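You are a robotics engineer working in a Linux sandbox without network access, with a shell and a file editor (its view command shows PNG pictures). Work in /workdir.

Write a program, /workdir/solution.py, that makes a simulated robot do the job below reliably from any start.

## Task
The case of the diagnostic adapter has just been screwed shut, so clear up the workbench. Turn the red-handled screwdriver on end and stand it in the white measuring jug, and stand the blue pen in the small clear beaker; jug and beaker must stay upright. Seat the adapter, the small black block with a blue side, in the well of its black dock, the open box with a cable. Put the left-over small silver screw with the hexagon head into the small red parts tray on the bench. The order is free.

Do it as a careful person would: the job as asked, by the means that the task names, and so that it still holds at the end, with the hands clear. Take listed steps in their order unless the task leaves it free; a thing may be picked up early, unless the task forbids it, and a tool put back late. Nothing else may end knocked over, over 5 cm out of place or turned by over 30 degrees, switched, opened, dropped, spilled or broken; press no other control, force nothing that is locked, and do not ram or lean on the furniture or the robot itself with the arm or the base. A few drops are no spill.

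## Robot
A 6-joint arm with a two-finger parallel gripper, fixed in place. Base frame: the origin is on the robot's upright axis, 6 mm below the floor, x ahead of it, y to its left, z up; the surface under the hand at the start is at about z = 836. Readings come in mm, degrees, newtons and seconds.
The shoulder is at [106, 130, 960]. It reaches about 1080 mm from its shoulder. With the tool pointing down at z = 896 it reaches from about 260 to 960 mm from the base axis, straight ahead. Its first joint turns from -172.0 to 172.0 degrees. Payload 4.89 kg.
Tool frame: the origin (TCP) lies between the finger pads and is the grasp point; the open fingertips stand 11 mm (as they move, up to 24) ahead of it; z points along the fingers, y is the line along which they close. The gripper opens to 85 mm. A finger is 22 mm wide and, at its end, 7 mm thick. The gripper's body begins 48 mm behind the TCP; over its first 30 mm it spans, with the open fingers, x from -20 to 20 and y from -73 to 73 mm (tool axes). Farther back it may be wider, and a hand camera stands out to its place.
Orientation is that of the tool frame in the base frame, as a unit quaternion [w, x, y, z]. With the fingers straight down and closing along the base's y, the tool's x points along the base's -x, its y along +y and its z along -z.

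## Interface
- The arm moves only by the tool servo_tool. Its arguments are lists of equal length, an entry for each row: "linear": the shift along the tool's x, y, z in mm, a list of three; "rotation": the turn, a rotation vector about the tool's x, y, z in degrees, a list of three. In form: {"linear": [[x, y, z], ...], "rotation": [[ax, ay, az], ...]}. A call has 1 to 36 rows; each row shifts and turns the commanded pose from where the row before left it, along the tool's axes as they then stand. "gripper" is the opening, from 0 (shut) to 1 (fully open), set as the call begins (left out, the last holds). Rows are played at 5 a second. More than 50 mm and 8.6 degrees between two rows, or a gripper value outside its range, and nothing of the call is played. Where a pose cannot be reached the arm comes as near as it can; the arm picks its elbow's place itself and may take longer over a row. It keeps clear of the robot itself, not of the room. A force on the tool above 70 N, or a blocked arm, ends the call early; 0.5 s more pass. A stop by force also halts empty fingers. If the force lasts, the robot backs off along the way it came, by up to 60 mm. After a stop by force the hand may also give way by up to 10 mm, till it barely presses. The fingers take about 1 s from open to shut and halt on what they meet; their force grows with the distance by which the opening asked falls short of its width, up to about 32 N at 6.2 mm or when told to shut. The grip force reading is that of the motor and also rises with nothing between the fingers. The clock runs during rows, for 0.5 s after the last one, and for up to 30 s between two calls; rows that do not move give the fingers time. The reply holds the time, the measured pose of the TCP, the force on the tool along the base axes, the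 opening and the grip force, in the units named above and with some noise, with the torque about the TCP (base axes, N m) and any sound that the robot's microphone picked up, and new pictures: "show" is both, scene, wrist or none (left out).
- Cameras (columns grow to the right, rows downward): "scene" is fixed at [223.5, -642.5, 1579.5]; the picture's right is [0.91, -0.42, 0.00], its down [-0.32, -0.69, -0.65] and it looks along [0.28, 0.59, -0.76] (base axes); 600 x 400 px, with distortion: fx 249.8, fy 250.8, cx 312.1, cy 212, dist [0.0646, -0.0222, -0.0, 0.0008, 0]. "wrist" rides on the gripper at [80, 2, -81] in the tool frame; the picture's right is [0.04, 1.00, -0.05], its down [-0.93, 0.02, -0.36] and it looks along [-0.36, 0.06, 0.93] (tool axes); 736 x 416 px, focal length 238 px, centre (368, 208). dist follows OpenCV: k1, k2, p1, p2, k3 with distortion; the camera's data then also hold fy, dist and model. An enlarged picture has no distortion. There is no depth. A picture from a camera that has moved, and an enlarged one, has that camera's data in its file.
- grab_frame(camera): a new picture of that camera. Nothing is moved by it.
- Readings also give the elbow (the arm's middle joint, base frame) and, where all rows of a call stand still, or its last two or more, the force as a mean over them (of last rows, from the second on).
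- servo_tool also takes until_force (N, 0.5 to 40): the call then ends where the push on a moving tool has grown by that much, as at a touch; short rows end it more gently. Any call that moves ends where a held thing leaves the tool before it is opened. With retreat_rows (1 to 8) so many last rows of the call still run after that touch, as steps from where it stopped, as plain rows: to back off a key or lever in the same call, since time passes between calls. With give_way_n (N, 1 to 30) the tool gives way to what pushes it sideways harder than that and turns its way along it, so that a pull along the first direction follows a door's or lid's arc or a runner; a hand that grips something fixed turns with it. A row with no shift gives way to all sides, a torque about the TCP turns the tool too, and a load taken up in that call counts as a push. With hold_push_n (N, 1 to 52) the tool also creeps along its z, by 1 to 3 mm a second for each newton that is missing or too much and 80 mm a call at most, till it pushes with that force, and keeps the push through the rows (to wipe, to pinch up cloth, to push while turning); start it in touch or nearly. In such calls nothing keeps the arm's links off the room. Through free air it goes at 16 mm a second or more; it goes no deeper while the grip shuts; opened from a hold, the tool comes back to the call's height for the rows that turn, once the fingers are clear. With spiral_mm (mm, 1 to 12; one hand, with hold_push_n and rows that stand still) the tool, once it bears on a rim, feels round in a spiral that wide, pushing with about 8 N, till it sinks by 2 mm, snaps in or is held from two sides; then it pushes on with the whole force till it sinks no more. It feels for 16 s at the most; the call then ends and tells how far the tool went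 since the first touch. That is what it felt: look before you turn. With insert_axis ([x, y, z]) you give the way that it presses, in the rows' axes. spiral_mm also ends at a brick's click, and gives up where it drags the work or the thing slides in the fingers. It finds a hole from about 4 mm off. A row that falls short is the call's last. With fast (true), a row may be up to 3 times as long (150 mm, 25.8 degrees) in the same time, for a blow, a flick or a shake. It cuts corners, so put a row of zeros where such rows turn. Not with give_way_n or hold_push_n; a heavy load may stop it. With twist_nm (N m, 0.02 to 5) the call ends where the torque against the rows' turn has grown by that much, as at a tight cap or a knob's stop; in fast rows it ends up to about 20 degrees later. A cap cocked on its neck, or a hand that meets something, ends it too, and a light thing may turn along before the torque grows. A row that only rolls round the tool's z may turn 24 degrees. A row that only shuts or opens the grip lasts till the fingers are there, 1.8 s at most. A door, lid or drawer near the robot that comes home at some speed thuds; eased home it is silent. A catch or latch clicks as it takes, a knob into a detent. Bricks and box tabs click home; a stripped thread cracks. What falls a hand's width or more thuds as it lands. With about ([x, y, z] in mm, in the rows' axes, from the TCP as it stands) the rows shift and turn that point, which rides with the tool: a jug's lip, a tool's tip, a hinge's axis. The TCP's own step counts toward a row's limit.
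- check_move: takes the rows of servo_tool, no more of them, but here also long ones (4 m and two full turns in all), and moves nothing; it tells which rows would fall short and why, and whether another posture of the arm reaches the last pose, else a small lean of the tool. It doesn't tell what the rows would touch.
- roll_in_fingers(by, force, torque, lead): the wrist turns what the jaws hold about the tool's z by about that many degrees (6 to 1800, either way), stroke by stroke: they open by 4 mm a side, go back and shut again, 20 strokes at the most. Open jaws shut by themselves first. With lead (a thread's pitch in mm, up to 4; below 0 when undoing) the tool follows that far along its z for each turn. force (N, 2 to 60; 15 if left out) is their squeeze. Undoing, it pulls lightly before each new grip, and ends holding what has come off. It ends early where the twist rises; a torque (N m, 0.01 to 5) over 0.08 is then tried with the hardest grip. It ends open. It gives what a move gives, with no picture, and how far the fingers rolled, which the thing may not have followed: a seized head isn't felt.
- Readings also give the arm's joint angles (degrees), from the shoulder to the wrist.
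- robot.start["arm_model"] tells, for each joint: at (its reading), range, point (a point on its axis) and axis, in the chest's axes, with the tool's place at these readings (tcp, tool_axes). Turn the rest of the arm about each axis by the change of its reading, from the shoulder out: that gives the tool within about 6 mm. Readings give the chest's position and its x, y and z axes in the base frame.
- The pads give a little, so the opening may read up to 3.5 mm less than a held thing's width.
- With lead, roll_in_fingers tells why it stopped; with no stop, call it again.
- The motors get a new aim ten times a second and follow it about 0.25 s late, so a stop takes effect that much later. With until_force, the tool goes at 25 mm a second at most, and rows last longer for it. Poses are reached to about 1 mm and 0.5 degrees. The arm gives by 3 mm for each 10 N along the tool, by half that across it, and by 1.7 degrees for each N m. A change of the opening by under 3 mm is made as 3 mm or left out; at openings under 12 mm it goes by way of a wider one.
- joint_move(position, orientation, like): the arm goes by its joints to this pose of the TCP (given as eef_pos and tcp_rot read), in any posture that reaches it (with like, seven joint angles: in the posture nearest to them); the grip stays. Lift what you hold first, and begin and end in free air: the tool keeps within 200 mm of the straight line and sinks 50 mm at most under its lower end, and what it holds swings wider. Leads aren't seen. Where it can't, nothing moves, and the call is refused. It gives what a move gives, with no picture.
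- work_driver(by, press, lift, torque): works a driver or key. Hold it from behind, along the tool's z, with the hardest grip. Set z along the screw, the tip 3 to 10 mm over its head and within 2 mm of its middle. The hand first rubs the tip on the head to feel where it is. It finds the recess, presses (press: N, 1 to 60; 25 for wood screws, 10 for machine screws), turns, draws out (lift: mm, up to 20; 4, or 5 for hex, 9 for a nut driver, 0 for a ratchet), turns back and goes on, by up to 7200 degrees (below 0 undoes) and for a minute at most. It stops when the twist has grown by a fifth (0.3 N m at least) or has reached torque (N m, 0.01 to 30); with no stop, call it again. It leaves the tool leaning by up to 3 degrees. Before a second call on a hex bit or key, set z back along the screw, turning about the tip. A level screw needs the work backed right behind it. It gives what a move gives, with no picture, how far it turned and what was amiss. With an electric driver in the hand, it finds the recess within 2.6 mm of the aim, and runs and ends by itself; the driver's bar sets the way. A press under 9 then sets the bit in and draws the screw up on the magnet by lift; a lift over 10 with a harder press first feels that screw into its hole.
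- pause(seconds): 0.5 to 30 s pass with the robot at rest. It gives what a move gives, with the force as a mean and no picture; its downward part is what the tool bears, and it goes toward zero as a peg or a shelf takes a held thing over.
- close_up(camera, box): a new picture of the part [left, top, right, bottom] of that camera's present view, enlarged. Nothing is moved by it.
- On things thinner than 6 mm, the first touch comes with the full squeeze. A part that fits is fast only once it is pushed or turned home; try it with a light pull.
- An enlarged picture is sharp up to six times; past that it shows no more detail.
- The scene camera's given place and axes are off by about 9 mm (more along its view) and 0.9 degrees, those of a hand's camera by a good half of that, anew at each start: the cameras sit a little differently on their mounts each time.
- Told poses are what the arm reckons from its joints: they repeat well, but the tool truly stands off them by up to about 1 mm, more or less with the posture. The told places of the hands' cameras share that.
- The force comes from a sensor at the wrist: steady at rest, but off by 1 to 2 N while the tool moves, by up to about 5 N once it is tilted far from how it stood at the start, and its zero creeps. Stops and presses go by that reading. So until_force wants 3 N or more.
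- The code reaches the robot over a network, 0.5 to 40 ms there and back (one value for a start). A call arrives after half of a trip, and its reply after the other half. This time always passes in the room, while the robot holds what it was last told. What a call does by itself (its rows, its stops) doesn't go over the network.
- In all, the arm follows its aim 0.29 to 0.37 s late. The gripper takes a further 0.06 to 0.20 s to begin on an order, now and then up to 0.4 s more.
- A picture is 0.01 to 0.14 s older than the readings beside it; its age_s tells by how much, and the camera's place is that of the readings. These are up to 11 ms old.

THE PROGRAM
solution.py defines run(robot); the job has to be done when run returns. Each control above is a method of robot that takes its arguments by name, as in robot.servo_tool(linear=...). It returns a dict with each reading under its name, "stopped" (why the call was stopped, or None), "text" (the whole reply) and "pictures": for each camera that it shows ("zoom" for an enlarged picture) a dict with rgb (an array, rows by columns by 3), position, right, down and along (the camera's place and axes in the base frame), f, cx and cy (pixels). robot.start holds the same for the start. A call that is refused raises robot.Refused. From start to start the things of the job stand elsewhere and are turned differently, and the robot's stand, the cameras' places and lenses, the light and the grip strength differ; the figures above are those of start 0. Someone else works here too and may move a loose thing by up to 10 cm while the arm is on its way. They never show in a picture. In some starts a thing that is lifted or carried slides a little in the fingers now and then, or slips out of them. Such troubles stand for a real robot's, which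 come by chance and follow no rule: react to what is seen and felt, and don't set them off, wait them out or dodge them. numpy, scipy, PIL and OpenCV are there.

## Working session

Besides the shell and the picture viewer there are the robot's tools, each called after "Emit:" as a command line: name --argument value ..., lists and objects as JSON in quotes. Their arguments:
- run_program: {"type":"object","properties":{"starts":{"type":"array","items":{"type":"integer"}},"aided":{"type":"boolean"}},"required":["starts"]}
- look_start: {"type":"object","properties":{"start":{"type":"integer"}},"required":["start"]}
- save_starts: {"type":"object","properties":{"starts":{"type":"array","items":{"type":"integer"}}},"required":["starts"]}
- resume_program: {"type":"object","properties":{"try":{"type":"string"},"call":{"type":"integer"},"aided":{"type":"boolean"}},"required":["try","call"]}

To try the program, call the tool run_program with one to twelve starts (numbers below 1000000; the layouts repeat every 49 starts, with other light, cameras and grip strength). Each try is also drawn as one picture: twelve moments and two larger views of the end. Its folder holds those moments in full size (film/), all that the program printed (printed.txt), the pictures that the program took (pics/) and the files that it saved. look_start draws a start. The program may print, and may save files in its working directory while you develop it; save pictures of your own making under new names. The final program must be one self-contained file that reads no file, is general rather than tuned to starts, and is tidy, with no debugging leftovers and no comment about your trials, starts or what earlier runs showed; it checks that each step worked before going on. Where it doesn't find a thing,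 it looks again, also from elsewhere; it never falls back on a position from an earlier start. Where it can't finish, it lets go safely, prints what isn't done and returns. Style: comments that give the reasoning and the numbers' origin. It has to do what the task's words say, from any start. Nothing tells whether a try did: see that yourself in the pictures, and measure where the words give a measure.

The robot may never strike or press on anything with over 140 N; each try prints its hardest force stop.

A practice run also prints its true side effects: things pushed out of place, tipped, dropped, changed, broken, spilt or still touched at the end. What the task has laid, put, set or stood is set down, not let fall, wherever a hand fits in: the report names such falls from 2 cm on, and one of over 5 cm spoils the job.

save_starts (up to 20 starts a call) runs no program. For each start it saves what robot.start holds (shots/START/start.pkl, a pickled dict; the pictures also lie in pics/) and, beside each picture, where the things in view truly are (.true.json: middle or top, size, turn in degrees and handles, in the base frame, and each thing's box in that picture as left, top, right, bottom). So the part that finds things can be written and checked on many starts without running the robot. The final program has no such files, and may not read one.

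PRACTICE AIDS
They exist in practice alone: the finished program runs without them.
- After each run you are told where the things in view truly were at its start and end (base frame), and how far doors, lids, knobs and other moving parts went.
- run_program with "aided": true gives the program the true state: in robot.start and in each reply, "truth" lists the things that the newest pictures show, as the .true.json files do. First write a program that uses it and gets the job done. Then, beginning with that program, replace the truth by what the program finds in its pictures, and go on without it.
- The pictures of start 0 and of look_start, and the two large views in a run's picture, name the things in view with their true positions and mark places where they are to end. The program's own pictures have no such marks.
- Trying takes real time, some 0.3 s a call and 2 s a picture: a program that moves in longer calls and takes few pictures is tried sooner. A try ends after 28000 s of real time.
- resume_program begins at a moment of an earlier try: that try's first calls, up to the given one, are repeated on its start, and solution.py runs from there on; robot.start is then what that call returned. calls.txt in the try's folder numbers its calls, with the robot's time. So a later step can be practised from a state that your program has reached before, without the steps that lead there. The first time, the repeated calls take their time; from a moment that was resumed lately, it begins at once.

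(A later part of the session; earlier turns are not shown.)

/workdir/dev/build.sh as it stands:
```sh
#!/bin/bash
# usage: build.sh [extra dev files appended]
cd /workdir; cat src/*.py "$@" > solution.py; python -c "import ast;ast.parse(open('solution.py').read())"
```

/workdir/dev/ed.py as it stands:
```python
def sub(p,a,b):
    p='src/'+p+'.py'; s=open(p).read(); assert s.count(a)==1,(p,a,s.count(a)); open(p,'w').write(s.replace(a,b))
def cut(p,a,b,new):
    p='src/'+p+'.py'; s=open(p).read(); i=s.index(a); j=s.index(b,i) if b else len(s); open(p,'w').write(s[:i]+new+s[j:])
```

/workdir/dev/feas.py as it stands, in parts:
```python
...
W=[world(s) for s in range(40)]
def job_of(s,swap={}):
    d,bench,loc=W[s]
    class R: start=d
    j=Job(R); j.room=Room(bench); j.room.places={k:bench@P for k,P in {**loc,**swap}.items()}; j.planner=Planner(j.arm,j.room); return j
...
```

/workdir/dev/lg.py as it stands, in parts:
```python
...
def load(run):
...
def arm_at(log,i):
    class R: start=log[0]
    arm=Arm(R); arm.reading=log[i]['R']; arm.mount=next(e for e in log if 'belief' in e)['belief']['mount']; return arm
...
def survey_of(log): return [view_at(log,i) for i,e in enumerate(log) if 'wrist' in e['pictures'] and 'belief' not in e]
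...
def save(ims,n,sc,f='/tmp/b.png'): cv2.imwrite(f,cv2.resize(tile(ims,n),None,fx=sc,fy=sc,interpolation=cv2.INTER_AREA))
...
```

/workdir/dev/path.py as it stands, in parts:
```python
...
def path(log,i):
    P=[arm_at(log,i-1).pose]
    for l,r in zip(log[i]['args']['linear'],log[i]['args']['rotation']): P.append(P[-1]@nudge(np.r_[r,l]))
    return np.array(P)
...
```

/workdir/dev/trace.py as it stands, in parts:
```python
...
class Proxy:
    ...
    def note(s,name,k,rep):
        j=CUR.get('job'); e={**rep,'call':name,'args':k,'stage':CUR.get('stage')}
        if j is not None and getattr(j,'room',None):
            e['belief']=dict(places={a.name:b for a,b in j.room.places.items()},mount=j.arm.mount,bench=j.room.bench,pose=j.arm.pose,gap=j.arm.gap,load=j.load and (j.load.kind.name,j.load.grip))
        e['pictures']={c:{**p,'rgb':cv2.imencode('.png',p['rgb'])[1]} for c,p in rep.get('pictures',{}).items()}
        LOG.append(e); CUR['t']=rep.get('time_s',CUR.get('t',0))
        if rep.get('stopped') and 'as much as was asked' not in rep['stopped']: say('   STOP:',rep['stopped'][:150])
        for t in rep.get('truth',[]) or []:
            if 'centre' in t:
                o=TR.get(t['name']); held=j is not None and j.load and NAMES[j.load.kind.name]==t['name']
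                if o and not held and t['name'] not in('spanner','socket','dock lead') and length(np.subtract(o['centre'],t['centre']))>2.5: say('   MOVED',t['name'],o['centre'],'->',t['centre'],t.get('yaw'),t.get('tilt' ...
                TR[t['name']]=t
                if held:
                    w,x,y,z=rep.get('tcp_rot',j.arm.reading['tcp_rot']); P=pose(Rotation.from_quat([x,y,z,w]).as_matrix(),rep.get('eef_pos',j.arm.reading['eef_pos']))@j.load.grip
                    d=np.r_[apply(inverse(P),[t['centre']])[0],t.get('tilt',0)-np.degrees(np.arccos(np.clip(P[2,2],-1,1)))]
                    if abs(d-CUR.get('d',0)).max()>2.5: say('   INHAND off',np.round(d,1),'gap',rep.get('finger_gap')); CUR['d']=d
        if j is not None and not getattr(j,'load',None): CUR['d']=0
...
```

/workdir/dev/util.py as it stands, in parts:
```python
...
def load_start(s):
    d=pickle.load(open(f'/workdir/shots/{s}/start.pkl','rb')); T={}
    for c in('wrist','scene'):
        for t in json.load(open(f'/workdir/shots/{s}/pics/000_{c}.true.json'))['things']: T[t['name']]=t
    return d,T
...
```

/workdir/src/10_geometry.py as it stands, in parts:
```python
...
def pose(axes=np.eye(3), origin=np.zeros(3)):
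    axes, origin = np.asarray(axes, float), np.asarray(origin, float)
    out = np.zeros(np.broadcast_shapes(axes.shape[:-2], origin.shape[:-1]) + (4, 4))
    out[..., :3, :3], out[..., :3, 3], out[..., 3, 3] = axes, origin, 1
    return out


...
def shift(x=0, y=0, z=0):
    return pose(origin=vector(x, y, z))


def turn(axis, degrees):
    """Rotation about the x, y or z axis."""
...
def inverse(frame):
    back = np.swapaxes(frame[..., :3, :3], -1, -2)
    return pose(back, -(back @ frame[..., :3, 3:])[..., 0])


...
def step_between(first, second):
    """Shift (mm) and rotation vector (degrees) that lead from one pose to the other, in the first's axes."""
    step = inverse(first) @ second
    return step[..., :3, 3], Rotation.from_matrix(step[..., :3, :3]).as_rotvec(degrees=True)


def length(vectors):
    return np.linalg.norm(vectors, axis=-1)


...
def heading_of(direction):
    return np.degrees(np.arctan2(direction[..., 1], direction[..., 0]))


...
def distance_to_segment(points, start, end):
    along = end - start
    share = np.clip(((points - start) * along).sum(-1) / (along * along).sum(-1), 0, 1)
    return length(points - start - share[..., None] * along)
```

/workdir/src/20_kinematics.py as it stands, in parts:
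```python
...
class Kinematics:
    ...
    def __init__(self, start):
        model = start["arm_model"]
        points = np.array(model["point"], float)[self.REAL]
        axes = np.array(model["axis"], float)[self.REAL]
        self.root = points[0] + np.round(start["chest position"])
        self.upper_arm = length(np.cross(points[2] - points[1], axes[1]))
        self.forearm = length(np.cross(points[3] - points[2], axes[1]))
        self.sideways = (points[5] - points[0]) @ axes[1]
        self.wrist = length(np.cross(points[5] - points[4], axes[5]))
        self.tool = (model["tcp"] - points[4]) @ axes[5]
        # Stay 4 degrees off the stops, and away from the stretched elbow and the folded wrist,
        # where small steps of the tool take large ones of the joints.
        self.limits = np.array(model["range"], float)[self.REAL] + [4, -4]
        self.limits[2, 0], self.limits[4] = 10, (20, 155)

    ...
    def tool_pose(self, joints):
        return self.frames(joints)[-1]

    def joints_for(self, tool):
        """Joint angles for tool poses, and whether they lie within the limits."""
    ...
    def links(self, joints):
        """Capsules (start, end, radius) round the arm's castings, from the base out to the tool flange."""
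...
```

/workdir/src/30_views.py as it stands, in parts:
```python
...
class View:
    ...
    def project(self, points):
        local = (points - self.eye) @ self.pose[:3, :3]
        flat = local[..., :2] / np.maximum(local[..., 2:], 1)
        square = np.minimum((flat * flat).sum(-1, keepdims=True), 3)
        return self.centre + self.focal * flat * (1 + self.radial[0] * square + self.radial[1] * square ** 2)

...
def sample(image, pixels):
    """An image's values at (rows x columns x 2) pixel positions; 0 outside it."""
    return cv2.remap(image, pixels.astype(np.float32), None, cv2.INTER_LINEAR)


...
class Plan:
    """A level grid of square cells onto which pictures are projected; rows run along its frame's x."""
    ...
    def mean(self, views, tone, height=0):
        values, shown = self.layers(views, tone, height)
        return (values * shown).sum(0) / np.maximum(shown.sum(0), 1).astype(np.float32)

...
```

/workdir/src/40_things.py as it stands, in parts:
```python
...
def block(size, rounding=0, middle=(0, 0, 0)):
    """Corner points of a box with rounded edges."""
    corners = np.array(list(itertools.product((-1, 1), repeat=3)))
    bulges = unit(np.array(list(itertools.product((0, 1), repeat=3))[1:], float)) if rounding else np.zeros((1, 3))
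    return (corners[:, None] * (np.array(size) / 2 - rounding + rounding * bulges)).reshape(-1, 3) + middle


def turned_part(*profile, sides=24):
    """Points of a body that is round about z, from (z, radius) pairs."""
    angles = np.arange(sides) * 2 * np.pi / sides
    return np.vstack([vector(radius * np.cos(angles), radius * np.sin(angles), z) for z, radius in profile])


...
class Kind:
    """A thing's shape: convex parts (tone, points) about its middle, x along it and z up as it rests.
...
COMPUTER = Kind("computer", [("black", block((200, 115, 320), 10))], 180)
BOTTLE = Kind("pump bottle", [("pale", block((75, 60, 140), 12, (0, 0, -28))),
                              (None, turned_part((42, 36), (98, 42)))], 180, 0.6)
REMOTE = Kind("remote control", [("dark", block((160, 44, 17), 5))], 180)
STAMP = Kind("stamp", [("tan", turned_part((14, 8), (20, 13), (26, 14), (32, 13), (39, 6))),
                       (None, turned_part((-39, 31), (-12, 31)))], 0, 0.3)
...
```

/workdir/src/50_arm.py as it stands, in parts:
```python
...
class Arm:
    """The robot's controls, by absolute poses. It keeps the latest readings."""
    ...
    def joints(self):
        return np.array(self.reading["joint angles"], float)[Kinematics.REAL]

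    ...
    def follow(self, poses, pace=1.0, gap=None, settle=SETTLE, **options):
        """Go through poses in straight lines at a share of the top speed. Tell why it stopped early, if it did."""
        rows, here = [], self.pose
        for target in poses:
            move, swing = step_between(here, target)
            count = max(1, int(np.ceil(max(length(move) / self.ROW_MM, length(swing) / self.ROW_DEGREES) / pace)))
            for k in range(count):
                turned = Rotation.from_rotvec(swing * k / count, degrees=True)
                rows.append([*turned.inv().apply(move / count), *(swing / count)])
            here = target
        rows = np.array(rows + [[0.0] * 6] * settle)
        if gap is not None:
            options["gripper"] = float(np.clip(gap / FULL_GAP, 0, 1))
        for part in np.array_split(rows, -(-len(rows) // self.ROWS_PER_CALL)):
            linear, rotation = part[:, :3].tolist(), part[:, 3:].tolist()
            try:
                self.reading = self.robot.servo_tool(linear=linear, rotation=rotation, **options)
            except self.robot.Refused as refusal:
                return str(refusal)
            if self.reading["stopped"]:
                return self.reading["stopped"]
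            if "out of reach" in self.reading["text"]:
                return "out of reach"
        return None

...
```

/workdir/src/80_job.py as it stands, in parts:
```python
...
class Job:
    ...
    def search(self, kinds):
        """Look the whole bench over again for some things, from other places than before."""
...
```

```bash
cd /workdir && cat dev/t4.py | head -30; python - <<'E'
import sys; sys.path.insert(0,'dev')
from feas import *
for s in range(40):
    d,T=load_start(s); b=W[s][2][BOTTLE]
    if 'sanitiser bottle' in T: print(s,b[:2,3].round(),heading_of(b[:3,0]).round(),T['sanitiser bottle']['size'],end=' | ')
E
```

```text
import sys; sys.path.insert(0,'dev')
from t2 import *
NAMES={'screwdriver':'screwdriver','pen':'pen','screw':'eight millimetre bolt','adapter':'diagnostic adapter','dock':'adapter dock','tray':'parts tray','jug':'measuring jug','beaker':'beaker','computer':'small computer','pump bottle':'sanitiser bottle','stamp':'rubber stamp'}
def true_pose(kind,T):
    t=T.get(NAMES[kind.name])
    if t is None: return None
    P=shift(*t['centre'])@turn('z',t['yaw'])
    if kind is JUG: P=P@shift(21.5)@turn('z',180)
    if kind is COMPUTER: P=P@turn('z',90)
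    return P
def err(kind,P,T):
    Q=true_pose(kind,T)
    if Q is None or P is None: return '?'
    m,s=step_between(Q,P); sym=kind.symmetry or 360
    return '%.0f,%.0f'%tuple(m[:2])+('|%.0f'%((s[2]+sym/2)%sym-sym/2) if kind.symmetry or kind is JUG else '')
if __name__=='__main__':
  for run in sorted(glob.glob(sys.argv[1])):
    arm,views,z,T,log=survey_views(run); t=time.time()
    fr=find_bench(views,z); size=BENCH
    plan=Plan(fr,(-30,-10),size+10,2); o=run[-2:]+' '
    for k in(SCREWDRIVER,PEN,SCREW,ADAPTER,DOCK,TRAY,JUG,BEAKER,COMPUTER,BOTTLE,STAMP):
        sc,P=find(k,views,plan); e=err(k,P,T)
        if k in(COMPUTER,BOTTLE,STAMP) and P is not None: e+='@%.0f,%.0f'%tuple((inverse(fr)@P)[:2,3])
        o+='%s %.2f(%s) '%(k.name[-4:],sc,e)
    print(o,'%.1fs'%(time.time()-t))
17 [553. 637.] -90.0 [75.0, 60.0, 155.0] | 31 [564. 629.] -91.0 [75.0, 60.0, 155.0] | 32 [562. 636.] -90.0 [75.0, 60.0, 155.0] | 37 [563. 651.] -89.0 [75.0, 60.0, 155.0] | 
```

```bash
cd /workdir && cat > dev/spout.py <<'E'
import sys; sys.path.insert(0,'dev')
from lg import *
ims=[]
for r in sorted(glob.glob('runs/0[01][0789]_*')+glob.glob('runs/013*'))[:24]:
    try: log=load(r)
    except Exception as e: continue
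    b=[e for e in log if 'belief' in e]
    if not b or 'pump bottle' not in b[0]['belief']['places']: continue
    b=b[0]['belief']; P=b['places']['pump bottle']; F=pose(b['bench'][:3,:3],P[:3,3]*(1,1,0)+(0,0,b['bench'][2,3]+184))
    plan=Plan(F,(-100,-100),(100,100),1); vs=survey_of(log)
    v=min(vs,key=lambda v:length(v.eye-F[:3,3])+1000*(1-sample(v.open,v.project(plan.points))[40:160,40:160].mean()))
    im=sample(v.rgb,v.project(plan.points))[:,:,::-1].copy(); cv2.circle(im,(100,100),2,(0,0,255),-1); cv2.circle(im,(100,100),62,(0,0,255),1)
    cv2.putText(im,r[5:]+' %.0f'%heading_of((inverse(b['bench'])@P)[:3,0]),(2,14),0,.5,(0,255,255),1); ims.append(im)
save(ims,6,1)
E
python dev/spout.py
```

```text
(no output)
```

View /tmp/b.png

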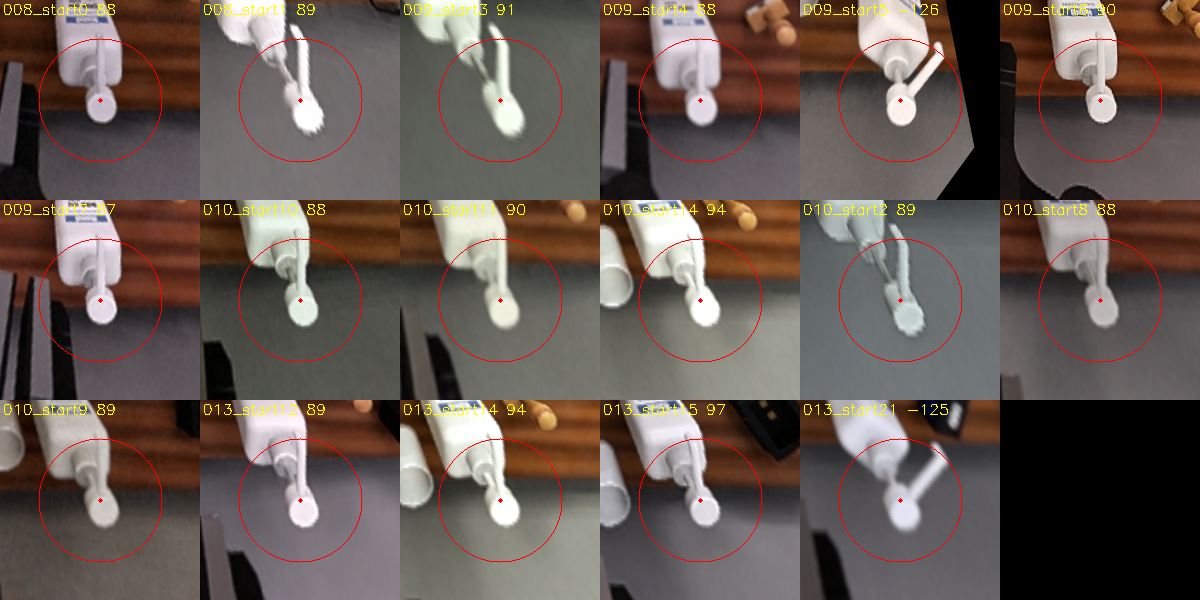

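```bash
cd /workdir && python - <<'E'
import sys; sys.path.insert(0,'dev')
from ed import *
sub('40_things','''BOTTLE = Kind("pump bottle", [("pale", block((75, 60, 140), 12, (0, 0, -28))),
                              (None, turned_part((42, 36), (98, 42)))], 180, 0.6)''','''# The bottle's body looks the same from behind, so its spout is allowed for on both sides.
BOTTLE = Kind("pump bottle", [("pale", block((75, 60, 140), 12, (0, 0, -28))), (None, turned_part((42, 19), (98, 19))),
                              (None, block((22, 136, 30), 0, (0, 0, 79)))], 180, 0.6)''')
E
dev/build.sh dev/trace.py; python - <<'E'
import sys; sys.path.insert(0,'dev')
from lg import *
log=load('runs/013_start27')
for i,e in enumerate(log[:9]):
    if e['call']=='servo_tool': print(i,e['eef_pos'],e['joint angles'],e['elbow'],e['text'][:420].replace('\n',' '))
print(log[0]['pictures']['scene']['position'], log[0]['eef_pos'],log[0]['joint angles'])
a=Arm(type('R',(),{'start':log[0]})); print(a.kinematics.root,a.kinematics.sideways)
E
ls runs/013_start27 runs/013_start27/film
```

```text
2 [344.7, -308.5, 1225.7] [-64.8, -8.2, 0.0, 84.2, 71.5, 91.8, -21.3] [41.1, 58.0, 1380.9] time_s: 2.6 eef_pos: [344.7, -308.5, 1225.7] tcp_rot: [-0.04, 0.369, 0.928, 0.016] force: [-0.4, 0.0, 0.1] mean force: [0.08, 0.48, 0.09] ft_torque: [-0.02, -0.05, 0.0] finger_gap: 4.5 gripper_force: 0.0 joint angles: [-64.8, -8.2, 0.0, 84.2, 71.5, 91.8, -21.3] elbow: [41.1, 58.0, 1380.9] joints allow a turn about the tool's z of: [190.0, -150.0] chest position: [0.1, 0.0, 959.9] chest axes: [[1.0, 0.0, 0.0], [0.0, 1
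4 [187.0, -442.3, 1253.7] [-101.7, -17.1, 0.0, 94.4, 90.7, 70.8, -52.3] [92.0, 121.1, 1366.1] time_s: 4.7 eef_pos: [187.0, -442.3, 1253.7] tcp_rot: [0.188, 0.392, 0.898, -0.075] force: [-0.9, -0.3, 0.5] ft_torque: [0.06, -0.09, 0.05] finger_gap: 4.5 gripper_force: 0.0 joint angles: [-101.7, -17.1, 0.0, 94.4, 90.7, 70.8, -52.3] elbow: [92.0, 121.1, 1366.1] out of reach, approached as far as the arm can: row 5 (row 5: the arm would meet the robot's body; short by 14.0 mm and 2.0 degrees) joints allow a turn abo
6 [348.7, -304.5, 1226.2] [-64.0, -8.2, 0.0, 84.2, 71.4, 92.0, -21.2] [40.1, 57.0, 1381.0] time_s: 7.0 eef_pos: [348.7, -304.5, 1226.2] tcp_rot: [-0.041, 0.364, 0.93, 0.014] force: [0.2, 0.0, -0.7] mean force: [0.46, 0.73, -0.78] ft_torque: [0.01, 0.03, -0.01] finger_gap: 4.5 gripper_force: 0.0 joint angles: [-64.0, -8.2, 0.0, 84.2, 71.4, 92.0, -21.2] elbow: [40.1, 57.0, 1381.0] joints allow a turn about the tool's z of: [190.0, -150.0] chest position: [0.1, 0.0, 959.9] chest axes: [[1.0, 0.0001, 0.0], [-0
8 [187.5, -439.6, 1251.9] [-101.8, -17.2, 0.0, 94.4, 89.8, 70.5, -53.2] [91.9, 120.9, 1366.1] time_s: 9.2 eef_pos: [187.5, -439.6, 1251.9] tcp_rot: [0.187, 0.386, 0.901, -0.069] force: [-1.1, -0.4, 0.2] ft_torque: [0.05, -0.09, 0.07] finger_gap: 4.5 gripper_force: 0.0 joint angles: [-101.8, -17.2, 0.0, 94.4, 89.8, 70.5, -53.2] elbow: [91.9, 120.9, 1366.1] out of reach, approached as far as the arm can: row 6 (row 6: the arm would meet the robot's body; short by 16.0 mm and 2.0 degrees) joints allow a turn abo
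[ 399.2 -645.8 1568.8] [257.5, -398.3, 1243.4] [-81.1, -7.3, 0.0, 81.9, 74.6, 90.0, -81.2]
[ 60.   0. 960.] 133.98475
runs/013_start27:
calls.txt
film
film.png
log.pkl
pics
printed.txt
solution.py
trace.txt

runs/013_start27/film:
00_0s.png
01_14s.png
02_27s.png
03_40s.png
04_54s.png
05_67s.png
06_74s.png
07_88s.png
08_101s.png
09_114s.png
10_128s.png
11_143s.png
```

View /workdir/runs/013_start27/film/03_40s.png

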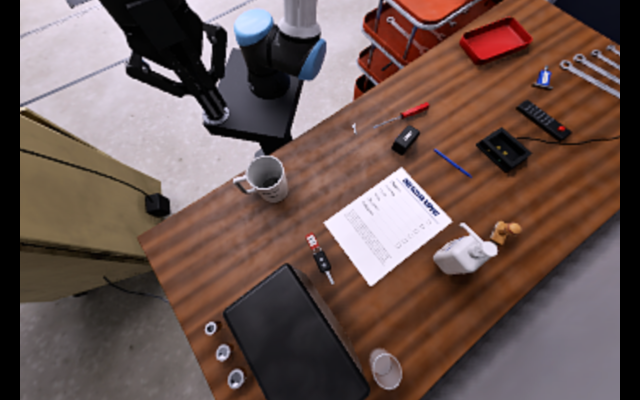

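```bash
cd /workdir && python - <<'E'
import sys; sys.path.insert(0,'dev')
from lg import *
log=load('runs/013_start27')
a=arm_at(log,4); K=a.kinematics
for s,e,r in K.links(a.joints):
    pts=s+(e-s)*np.linspace(0,1,20)[:,None]
    print(s.round(),e.round(),r,(distance_to_segment(pts,*K.MAST[:2]).min()-r).round())
print([ (s,load_start(s)[0]['joint angles'][0]) for s in range(40)])
E
```

```text
  File "<stdin>", line 4, in <module>
  File "/workdir/dev/lg.py", line 15, in arm_at
    arm=Arm(R); arm.reading=log[i]['R']; arm.mount=next(e for e in log if 'belief' in e)['belief']['mount']; return arm
                                                   ~~~~^^^^^^^^^^^^^^^^^^^^^^^^^^^^^^^^^
StopIteration
```

```bash
cd /workdir && python - <<'E'
import sys; sys.path.insert(0,'dev')
from lg import *
log=load('runs/013_start27')
a=Arm(type('R',(),{'start':log[0]})); a.reading=log[4]; K=a.kinematics
for s,e,r in K.links(a.joints):
    pts=s+(e-s)*np.linspace(0,1,20)[:,None]
    print(s.round(),e.round(),r,(distance_to_segment(pts,*K.MAST[:2]).min()-r).round())
print([ (s,load_start(s)[0]['joint angles'][0]) for s in range(40)])
print(log[4]['text'])
print(len(log[4]['args']['linear']))
E
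```

```text
[[ 60.   0. 790.]] [[ 60.   0. 975.]] 70 145.0
[[191. -27. 960.]] [[ 217.   95. 1366.]] 62 245.0
[[ 226.   93. 1366.]] [[ 100.  119. 1366.]] 62 271.0
[[  92.  121. 1366.]] [[  15. -253. 1452.]] 43 77.0
[[  -9. -249. 1452.]] [[ 139. -279. 1452.]] 44 78.0
[[ 143. -260. 1448.]] [[ 119. -374. 1476.]] 44 209.0
[[ 114. -369. 1494.]] [[ 137. -392. 1419.]] 44 249.0
[(0, -19.5), (1, -54.6), (2, -61.1), (3, -14.5), (4, -6.0), (5, -45.9), (6, -35.1), (7, 28.8), (8, -55.6), (9, 13.8), (10, -59.1), (11, -5.4), (12, -50.3), (13, -73.2), (14, -45.3), (15, -45.8), (16, -10.3), (17, -51.5), (18, -54.3), (19, -61.0), (20, -59.1), (21, -37.6), (22, -16.6), (23, -4.8), (24, -94.3), (25, -28.0), (26, -76.6), (27, -81.1), (28, 23.7), (29, -82.5), (30, -61.2), (31, -40.9), (32, -52.9), (33, -31.8), (34, -46.8), (35, -36.5), (36, 23.9), (37, -65.3), (38, -93.6), (39, -84.2)]
time_s: 4.7
eef_pos: [187.0, -442.3, 1253.7]
tcp_rot: [0.188, 0.392, 0.898, -0.075]
force: [-0.9, -0.3, 0.5]
ft_torque: [0.06, -0.09, 0.05]
finger_gap: 4.5
gripper_force: 0.0
joint angles: [-101.7, -17.1, 0.0, 94.4, 90.7, 70.8, -52.3]
elbow: [92.0, 121.1, 1366.1]
out of reach, approached as far as the arm can: row 5 (row 5: the arm would meet the robot's body; short by 14.0 mm and 2.0 degrees)
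joints allow a turn about the tool's z of: [220.0, -120.0]
chest position: [0.1, 0.0, 959.9]
chest axes: [[1.0, -0.0001, 0.0], [0.0001, 1.0, 0.0], [0.0, 0.0, 1.0]]
7
```

```bash
cd /workdir && cat > /tmp/x.py <<'E'


def run(robot):
    import pickle
    arm=Arm(robot); K=arm.kinematics; out=[]
    def rows_to(route):
        rows=[]; here=arm.pose; q=arm.joints; Q=[]
        for goal,n in route:
            for s in np.linspace(0,1,n+1)[1:]:
                j=q+s*(np.array(goal)-q); P=K.tool_pose(j); m,w=step_between(here,P); rows.append((m,w)); here=P; Q.append(j)
            q=np.array(goal,float)
        return rows,Q
    for q2,q3,tilt in [(-30,100,0),(-17,94,0),(-17,94,25),(-7,82,0),(10,80,0),(10,110,0),(30,70,0),(30,100,0),(-15,130,0),(0,135,0),(-30,125,30),(50,50,0),(-40,120,40)]:
        a=[-85,q2,q3,q2+q3+tilt,90,-50]; b=[-169,*a[1:]]
        rows,Q=rows_to([(a,6),(b,28)])
        try: r=robot.check_move(linear=[m.tolist() for m,w in rows],rotation=[w.tolist() for m,w in rows])
        except robot.Refused as e: print(e); continue
        print(q2,q3,tilt,r['text'][:200].replace('\n',' '))
        out.append((Q,r['text']))
    pickle.dump(out,open('probe.pkl','wb'))
E
dev/build.sh /tmp/x.py
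```

```text
(no output)
```

Emit:
run_program --starts '[27]' --aided true

```text
start 27: the program ran to its end; ended at 0 s after 13 calls; force stops 0; side effects: none; picture: runs/014_start27/film.png
truly, at the start (base frame, mm): screwdriver middle [535.0, -95.0, 840.0], turned -145.0 degrees; measuring jug middle [171.0, -421.0, 890.0], turned 24.0 degrees; pen middle [706.0, -232.0, 832.0], turned -35.0 degrees; beaker middle [549.0, -785.0, 865.0], turned -74.0 degrees; diagnostic adapter middle [556.0, -189.0, 853.0], turned -119.0 degrees; adapter dock well top [840.0, -166.0, 837.0], turned -45.0 degrees; adapter dock middle [840.0, -166.0, 844.0], turned -45.0 degrees; eight millimetre bolt middle [396.0, -165.0, 834.0], turned -67.0 degrees; parts tray middle [816.0, 260.0, 843.0], turned 33.0 degrees; computer power key middle [287.0, -665.0, 987.0], slid to -0.0 (shut 0.0, open 4.0); small computer middle [367.0, -738.0, 988.0], turned -132.0 degrees
truly, at the end (base frame, mm): screwdriver middle [535.0, -95.0, 840.0], turned -145.0 degrees; measuring jug middle [171.0, -421.0, 890.0], turned 24.0 degrees; pen middle [706.0, -232.0, 832.0], turned -35.0 degrees; beaker middle [549.0, -785.0, 865.0], turned -74.0 degrees; diagnostic adapter middle [556.0, -189.0, 853.0], turned -119.0 degrees; adapter dock well top [840.0, -166.0, 837.0], turned -45.0 degrees; adapter dock middle [840.0, -166.0, 844.0], turned -45.0 degrees; eight millimetre bolt middle [396.0, -165.0, 834.0], turned -67.0 degrees; parts tray middle [816.0, 260.0, 843.0], turned 33.0 degrees; computer power key middle [287.0, -665.0, 987.0], slid to -0.0 (shut 0.0, open 4.0); small computer middle [367.0, -738.0, 988.0], turned -132.0 degrees
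truly, parts that move: computer power key slides from 0 (shut) to 4 (open) mm: -0 at the start, -0 to -0 on the way, -0 at the end
hort: row 12, 13, 14, 15, 16, 17, 18, 19, 20, 21, 22, 23, 24, 25, 26, 27, 28, 29, 30, 31, 32, 33, 34 (row 12: the arm would meet the robot's body; short by 12.0 mm and 2.0 degrees; another
-17 94 25 would fall short: row 12, 13, 14, 15, 16, 17, 18, 19, 20, 21, 22, 23, 24, 25, 26, 27, 28, 29, 30, 31, 32, 33, 34 (row 12: the arm would meet the robot's body; short by 15.0 mm and 2.0 degrees; another
-7 82 0 would fall short: row 10, 11, 12, 13, 14, 15, 16, 17, 18, 19, 20, 21, 22, 23, 24, 25, 26, 27, 28, 29, 30, 31, 32, 33, 34 (row 10: the arm would meet the robot's body; short by 15.0 mm and 2.0 degrees;
10 80 0 would fall short: row 16, 17, 18, 19, 20, 21, 22, 23, 24, 25, 26, 27, 28, 29, 30, 31, 32, 33, 34 (row 16: the arm would meet the robot's body; short by 6.0 mm and 1.0 degrees; another posture of the a
10 110 0 would fall short: row 16, 17, 18, 19, 20, 21, 22, 23, 24, 25, 26, 27, 28, 29, 30, 31, 32, 33, 34 (row 16: the arm would meet the robot's body; short by 6.0 mm and 1.0 degrees; another posture of the a
30 70 0 would fall short: row 15, 16, 17, 18, 19, 20, 21, 22, 23, 24, 25, 26, 27, 28, 29, 30, 31, 32, 33, 34 (row 15: the arm would meet the robot's body; short by 6.0 mm and 1.0 degrees; no clear posture rea
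30 100 0 would fall short: row 15, 16, 17, 18, 19, 20, 21, 22, 23, 24, 25, 26, 27, 28, 29, 30, 31, 32, 33, 34 (row 15: the arm would meet the robot's body; short by 7.0 mm and 1.0 degrees; no clear posture rea
-15 130 0 would fall short: row 14, 15, 16, 17, 18, 19, 20, 21, 22, 23, 24, 25, 26, 27, 28, 29, 30, 31, 32, 33, 34 (row 14: the arm would meet the robot's body; short by 18.0 mm and 3.0 degrees; no clear postur
0 135 0 would fall short: row 14, 15, 16, 17, 18, 19, 20, 21, 22, 23, 24, 25, 26, 27, 28, 29, 30, 31, 32, 33, 34 (row 14: the arm would meet the robot's body; short by 14.0 mm and 2.0 degrees; another posture
-30 125 30 would fall short: row 15, 16, 17, 18, 19, 20, 21, 22, 23, 24, 25, 26, 27, 28, 29, 30, 31, 32, 33, 34 (row 15: the arm would meet the robot's body; short by 13.0 mm and 2.0 degrees; no clear posture re
50 50 0 would fall short: row 21, 22, 23, 24, 25, 26, 27, 28, 29, 30, 31, 32, 33, 34 (row 21: the arm would meet the robot's body; short by 20.0 mm and 1.0 degrees; no clear posture reaches the last pose from
-40 120 40 would fall short: row 24, 25, 26, 27, 28, 29, 30, 31, 32, 33, 34 (row 24: the arm would meet the robot's body; short by 13.0 mm and 2.0 degrees; no clear posture reaches the last pose from here; it do
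```

```bash
cd /workdir && dev/build.sh dev/trace.py && python - <<'E'
import sys,re; sys.path.insert(0,'dev')
from lg import *
log=load('runs/013_start27')
a=Arm(type('R',(),{'start':log[0]})); K=a.kinematics
for Q,t in pickle.load(open('runs/014_start27/probe.pkl','rb')):
    n=int(re.search(r'row (\d+)',t)[1]); d=float(re.search(r'and ([\d.]+) degrees',t)[1]); q=Q[n-1].copy(); q[0]+=d
    o=[]
    for s,e,r in K.links(q):
        pts=s+(e-s)*np.linspace(0,1,30)[:,None]; D=distance_to_segment(pts,*K.MAST[:2])-r
        o.append('%4.0f@%4.0f'%(D.min(),pts[D.argmin(),2]))
    print(q.round(),*o[1:])
E
```

```text
[-99. -30. 100.  70.  90. -50.]  249@ 960  351@1328   88@1462   63@1462  212@1462  224@1482
[-101.  -17.   94.   77.   90.  -50.]  246@ 960  270@1366   80@1436   81@1455  212@1455  261@1475
[-101.  -17.   94.  102.   90.  -50.]  246@ 960  270@1366   80@1436   81@1455  212@1446  252@1515
[-95.  -7.  82.  75.  90. -50.]  254@ 960  204@1382   98@1441  153@1483  258@1483  328@1503
[-114.   10.   80.   90.   90.  -50.]  181@1379   93@1379   36@1379  225@1379  274@1379  373@1399
[-114.   10.  110.  120.   90.  -50.]  181@1379   93@1379   36@1304  174@1183  236@1183  329@1203
[-111.   30.   70.  100.   90.  -50.]  154@1303   36@1328   47@1328  361@1260  393@1260  501@1280
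[-111.   30.  100.  130.   90.  -50.]  154@1303   36@1328   47@1328  277@1076  321@1076  423@1096
[-106.  -15.  130.  115.   90.  -50.]  239@ 960  260@1371   63@1228   55@1205  192@1205  236@1225
[-107.    0.  135.  135.   90.  -50.]  238@ 960  160@1385   60@1194   72@1108  195@1108  251@1128
[-110.  -30.  125.  125.   90.  -50.]  233@ 960  360@1328   52@1294   27@1294  176@1305  183@1361
[-129.   50.   50.  100.   90.  -50.]   89@1139   54@1233   71@1233  453@1165  457@1165  572@1185
[-137.  -40.  120.  120.   90.  -50.]  184@ 960  426@1286   59@1354   58@1354   79@1418   77@1388
```

```bash
cd /workdir && python - <<'E'
import sys,re; sys.path.insert(0,'dev')
from feas import *
o=[]
for s in range(40):
    j=job_of(s)
    for k,P in j.room.places.items():
        if k in(COMPUTER,BOTTLE,STAMP): continue
        q=j.arm.kinematics.joints_for(shift(*P[:3,3])@turn('y',180))[0]
        o.append((round(q[0]),s,k.name))
print(sorted(o)[:25])
E
```

```text
[(-108, 13, 'jug'), (-101, 38, 'jug'), (-98, 25, 'jug'), (-98, 35, 'jug'), (-97, 34, 'jug'), (-91, 37, 'jug'), (-90, 27, 'jug'), (-88, 17, 'jug'), (-86, 26, 'jug'), (-86, 33, 'jug'), (-85, 25, 'screw'), (-84, 15, 'jug'), (-84, 24, 'jug'), (-83, 19, 'jug'), (-81, 24, 'screw'), (-80, 18, 'jug'), (-79, 13, 'screw'), (-78, 2, 'jug'), (-77, 34, 'beaker'), (-77, 39, 'screw'), (-76, 9, 'jug'), (-76, 14, 'jug'), (-76, 25, 'pen'), (-75, 11, 'jug'), (-74, 12, 'jug')]
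```

```bash
cd /workdir && cat > /tmp/x.py <<'E'


def run(robot):
    import pickle
    arm=Arm(robot); K=arm.kinematics; out=[]
    def rows_to(route):
        rows=[]; here=arm.pose; q=arm.joints; Q=[]
        for goal,n in route:
            for s in np.linspace(0,1,n+1)[1:]:
                j=q+s*(np.array(goal)-q); P=K.tool_pose(j); m,w=step_between(here,P); rows.append((m,w)); here=P; Q.append(j)
            q=np.array(goal,float)
        return rows,Q
    rng=np.random.default_rng(1)
    while len(out)<120:
        q2,q3,tilt,q5=rng.uniform((-35,50,-30,50),(45,135,50,130))
        a=[-82,q2,q3,q2+q3+tilt,q5,-50]; b=[-130,*a[1:]]
        P=K.tool_pose(np.array(a))
        if not 860<P[2,3]<1300 or length(P[:2,3])<380 or not K.joints_for(P)[1]: continue
        rows,Q=rows_to([(a,8),(b,24)])
        try: r=robot.check_move(linear=[m.tolist() for m,w in rows],rotation=[w.tolist() for m,w in rows])
        except robot.Refused as e: print(e); continue
        out.append((Q,r['text']))
    pickle.dump(out,open('probe.pkl','wb'))
E
dev/build.sh /tmp/x.py
```

```text
(no output)
```

Emit:
run_program --starts '[27]' --aided true

```text
start 27: the program ran to its end; ended at 4 s after 120 calls; force stops 0; side effects: none; picture: runs/015_start27/film.png
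truly, at the start (base frame, mm): screwdriver middle [535.0, -95.0, 840.0], turned -145.0 degrees; measuring jug middle [171.0, -421.0, 890.0], turned 24.0 degrees; pen middle [706.0, -232.0, 832.0], turned -35.0 degrees; beaker middle [549.0, -785.0, 865.0], turned -74.0 degrees; diagnostic adapter middle [556.0, -189.0, 853.0], turned -119.0 degrees; adapter dock well top [840.0, -166.0, 837.0], turned -45.0 degrees; adapter dock middle [840.0, -166.0, 844.0], turned -45.0 degrees; eight millimetre bolt middle [396.0, -165.0, 834.0], turned -67.0 degrees; parts tray middle [816.0, 260.0, 843.0], turned 33.0 degrees; computer power key middle [287.0, -665.0, 987.0], slid to -0.0 (shut 0.0, open 4.0); small computer middle [367.0, -738.0, 988.0], turned -132.0 degrees
truly, at the end (base frame, mm): screwdriver middle [535.0, -95.0, 840.0], turned -145.0 degrees; measuring jug middle [171.0, -421.0, 890.0], turned 24.0 degrees; pen middle [706.0, -232.0, 832.0], turned -35.0 degrees; beaker middle [549.0, -785.0, 865.0], turned -74.0 degrees; diagnostic adapter middle [556.0, -189.0, 853.0], turned -119.0 degrees; adapter dock well top [840.0, -166.0, 837.0], turned -45.0 degrees; adapter dock middle [840.0, -166.0, 844.0], turned -45.0 degrees; eight millimetre bolt middle [396.0, -165.0, 834.0], turned -67.0 degrees; parts tray middle [816.0, 260.0, 843.0], turned 33.0 degrees; computer power key middle [287.0, -665.0, 987.0], slid to -0.0 (shut 0.0, open 4.0); small computer middle [367.0, -738.0, 988.0], turned -132.0 degrees
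truly, parts that move: computer power key slides from 0 (shut) to 4 (open) mm: -0 at the start, -0 to -0 on the way, -0 at the end
```

```bash
cd /workdir && dev/build.sh dev/trace.py && cat > dev/mast.py <<'E'
import sys,re; sys.path.insert(0,'dev')
from lg import *
log=load('runs/013_start27')
a=Arm(type('R',(),{'start':log[0]})); K=a.kinematics; B=[]; free=[]
for Q,t in pickle.load(open('runs/014_start27/probe.pkl','rb'))+pickle.load(open('runs/015_start27/probe.pkl','rb')):
    m=re.search(r"row (\d+): the arm would meet",t)
    if not m: free.append(Q[-1]); continue
    n=int(m[1]); d=float(re.search(r'and ([\d.]+) degrees',t)[1]); q=Q[n-1].copy(); q[0]+=d
    if n>8: B.append(q)
    else: print('early',np.round(Q[n-1]))
B=np.array(B); print(len(B),len(free),np.sort(B[:,0]).round())
L=K.links(B); M=np.hstack([s+(e-s)*np.linspace(0,1,15)[:,None] for s,e,r in L]); R=np.repeat([r for *_,r in L],15)
D=distance_to_segment(M,*K.MAST[:2])-R; k=D.argmin(1); o=sorted(zip(M[np.arange(len(B)),k,2].round(),D.min(1).round(),k//15))
print([tuple(int(v) for v in x) for x in o])
E
python dev/mast.py
```

```text
133 0 [-137. -129. -120. -118. -117. -115. -115. -115. -115. -115. -115. -115. -115. -115. -115. -115. -115. -115. -115. -114. -114. -114. -114. -114. -114. -114. -114. -114. -114. -114. -114. -114. -114.
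 -114. -114. -113. -113. -113. -113. -113. -113. -113. -113. -113. -113. -113. -112. -112. -112. -112. -112. -112. -112. -112. -112. -112. -111. -111. -111. -111. -111. -111. -111. -111. -111. -110.
 -110. -110. -110. -110. -110. -110. -110. -110. -110. -110. -110. -110. -109. -109. -109. -109. -109. -109. -109. -109. -109. -109. -109. -109. -109. -109. -109. -109. -109. -109. -109. -109. -109.
 -109. -109. -109. -108. -108. -108. -108. -108. -108. -108. -107. -107. -107. -107. -107. -107. -107. -107. -107. -107. -107. -106. -106. -106. -106. -106. -106. -104. -101. -101. -100.  -99.  -95.
  -86.]
[(1187, 60, 3), (1196, 35, 4), (1205, 55, 4), (1205, 63, 3), (1208, 60, 3), (1215, 53, 3), (1218, 29, 4), (1226, 32, 3), (1226, 60, 3), (1231, 28, 4), (1233, 54, 2), (1244, 32, 3), (1249, 40, 3), (1250, 36, 3), (1256, 60, 3), (1260, 62, 4), (1261, 32, 3), (1262, 49, 2), (1268, 50, 3), (1270, 33, 3), (1272, 47, 2), (1278, 45, 2), (1279, 32, 3), (1284, 43, 3), (1287, 32, 3), (1290, 40, 3), (1292, 57, 3), (1293, 40, 3), (1294, 27, 4), (1297, 40, 3), (1298, 41, 2), (1298, 41, 2), (1298, 50, 3), (1301, 38, 2), (1301, 38, 2), (1302, 38, 2), (1302, 51, 4), (1306, 37, 4), (1306, 60, 3), (1308, 50, 3), (1309, 36, 3), (1309, 37, 2), (1310, 37, 2), (1312, 53, 3), (1315, 34, 2), (1315, 34, 2), (1316, 63, 3), (1317, 32, 3), (1317, 33, 2), (1317, 36, 3), (1318, 39, 3), (1319, 35, 4), (1320, 27, 4), (1320, 35, 2), (1320, 35, 2), (1321, 32, 3), (1321, 35, 2), (1322, 34, 2), (1322, 35, 2), (1322, 36, 3), (1323, 60, 3), (1324, 34, 2), (1326, 33, 2), (1328, 33, 2), (1328, 36, 2), (1328, 36, 2), (1329, 32, 2), (1329, 53, 3), (1330, 36, 2), (1331, 36, 2), (1331, 36, 2), (1331, 36, 2), (1331, 36, 2), (1332, 39, 2), (1336, 64, 3), (1337, 35, 2), (1338, 33, 3), (1340, 39, 2), (1340, 43, 4), (1343, 39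, 2), (1344, 40, 2), (1344, 53, 3), (1345, 40, 2), (1346, 40, 2), (1346, 41, 2), (1346, 54, 3), (1347, 44, 2), (1348, 33, 3), (1348, 41, 2), (1350, 46, 2), (1351, 46, 2), (1352, 47, 2), (1352, 47, 2), (1353, 48, 2), (1353, 48, 2), (1354, 33, 3), (1354, 49, 2), (1354, 54, 3), (1354, 58, 4), (1355, 52, 2), (1355, 53, 3), (1356, 50, 2), (1358, 36, 3), (1358, 54, 2), (1358, 60, 3), (1359, 53, 2), (1366, 54, 3), (1367, 28, 4), (1367, 37, 4), (1369, 33, 3), (1369, 36, 3), (1371, 36, 3), (1371, 36, 3), (1377, 47, 3), (1379, 37, 3), (1381, 36, 3), (1402, 54, 3), (1403, 37, 3), (1404, 33, 3), (1404, 60, 3), (1406, 33, 3), (1408, 47, 4), (1411, 53, 3), (1412, 39, 3), (1415, 54, 3), (1419, 70, 3), (1427, 63, 3), (1436, 80, 3), (1436, 80, 3), (1440, 98, 3), (1461, 60, 4), (1462, 63, 4), (1484, 123, 3)]
```

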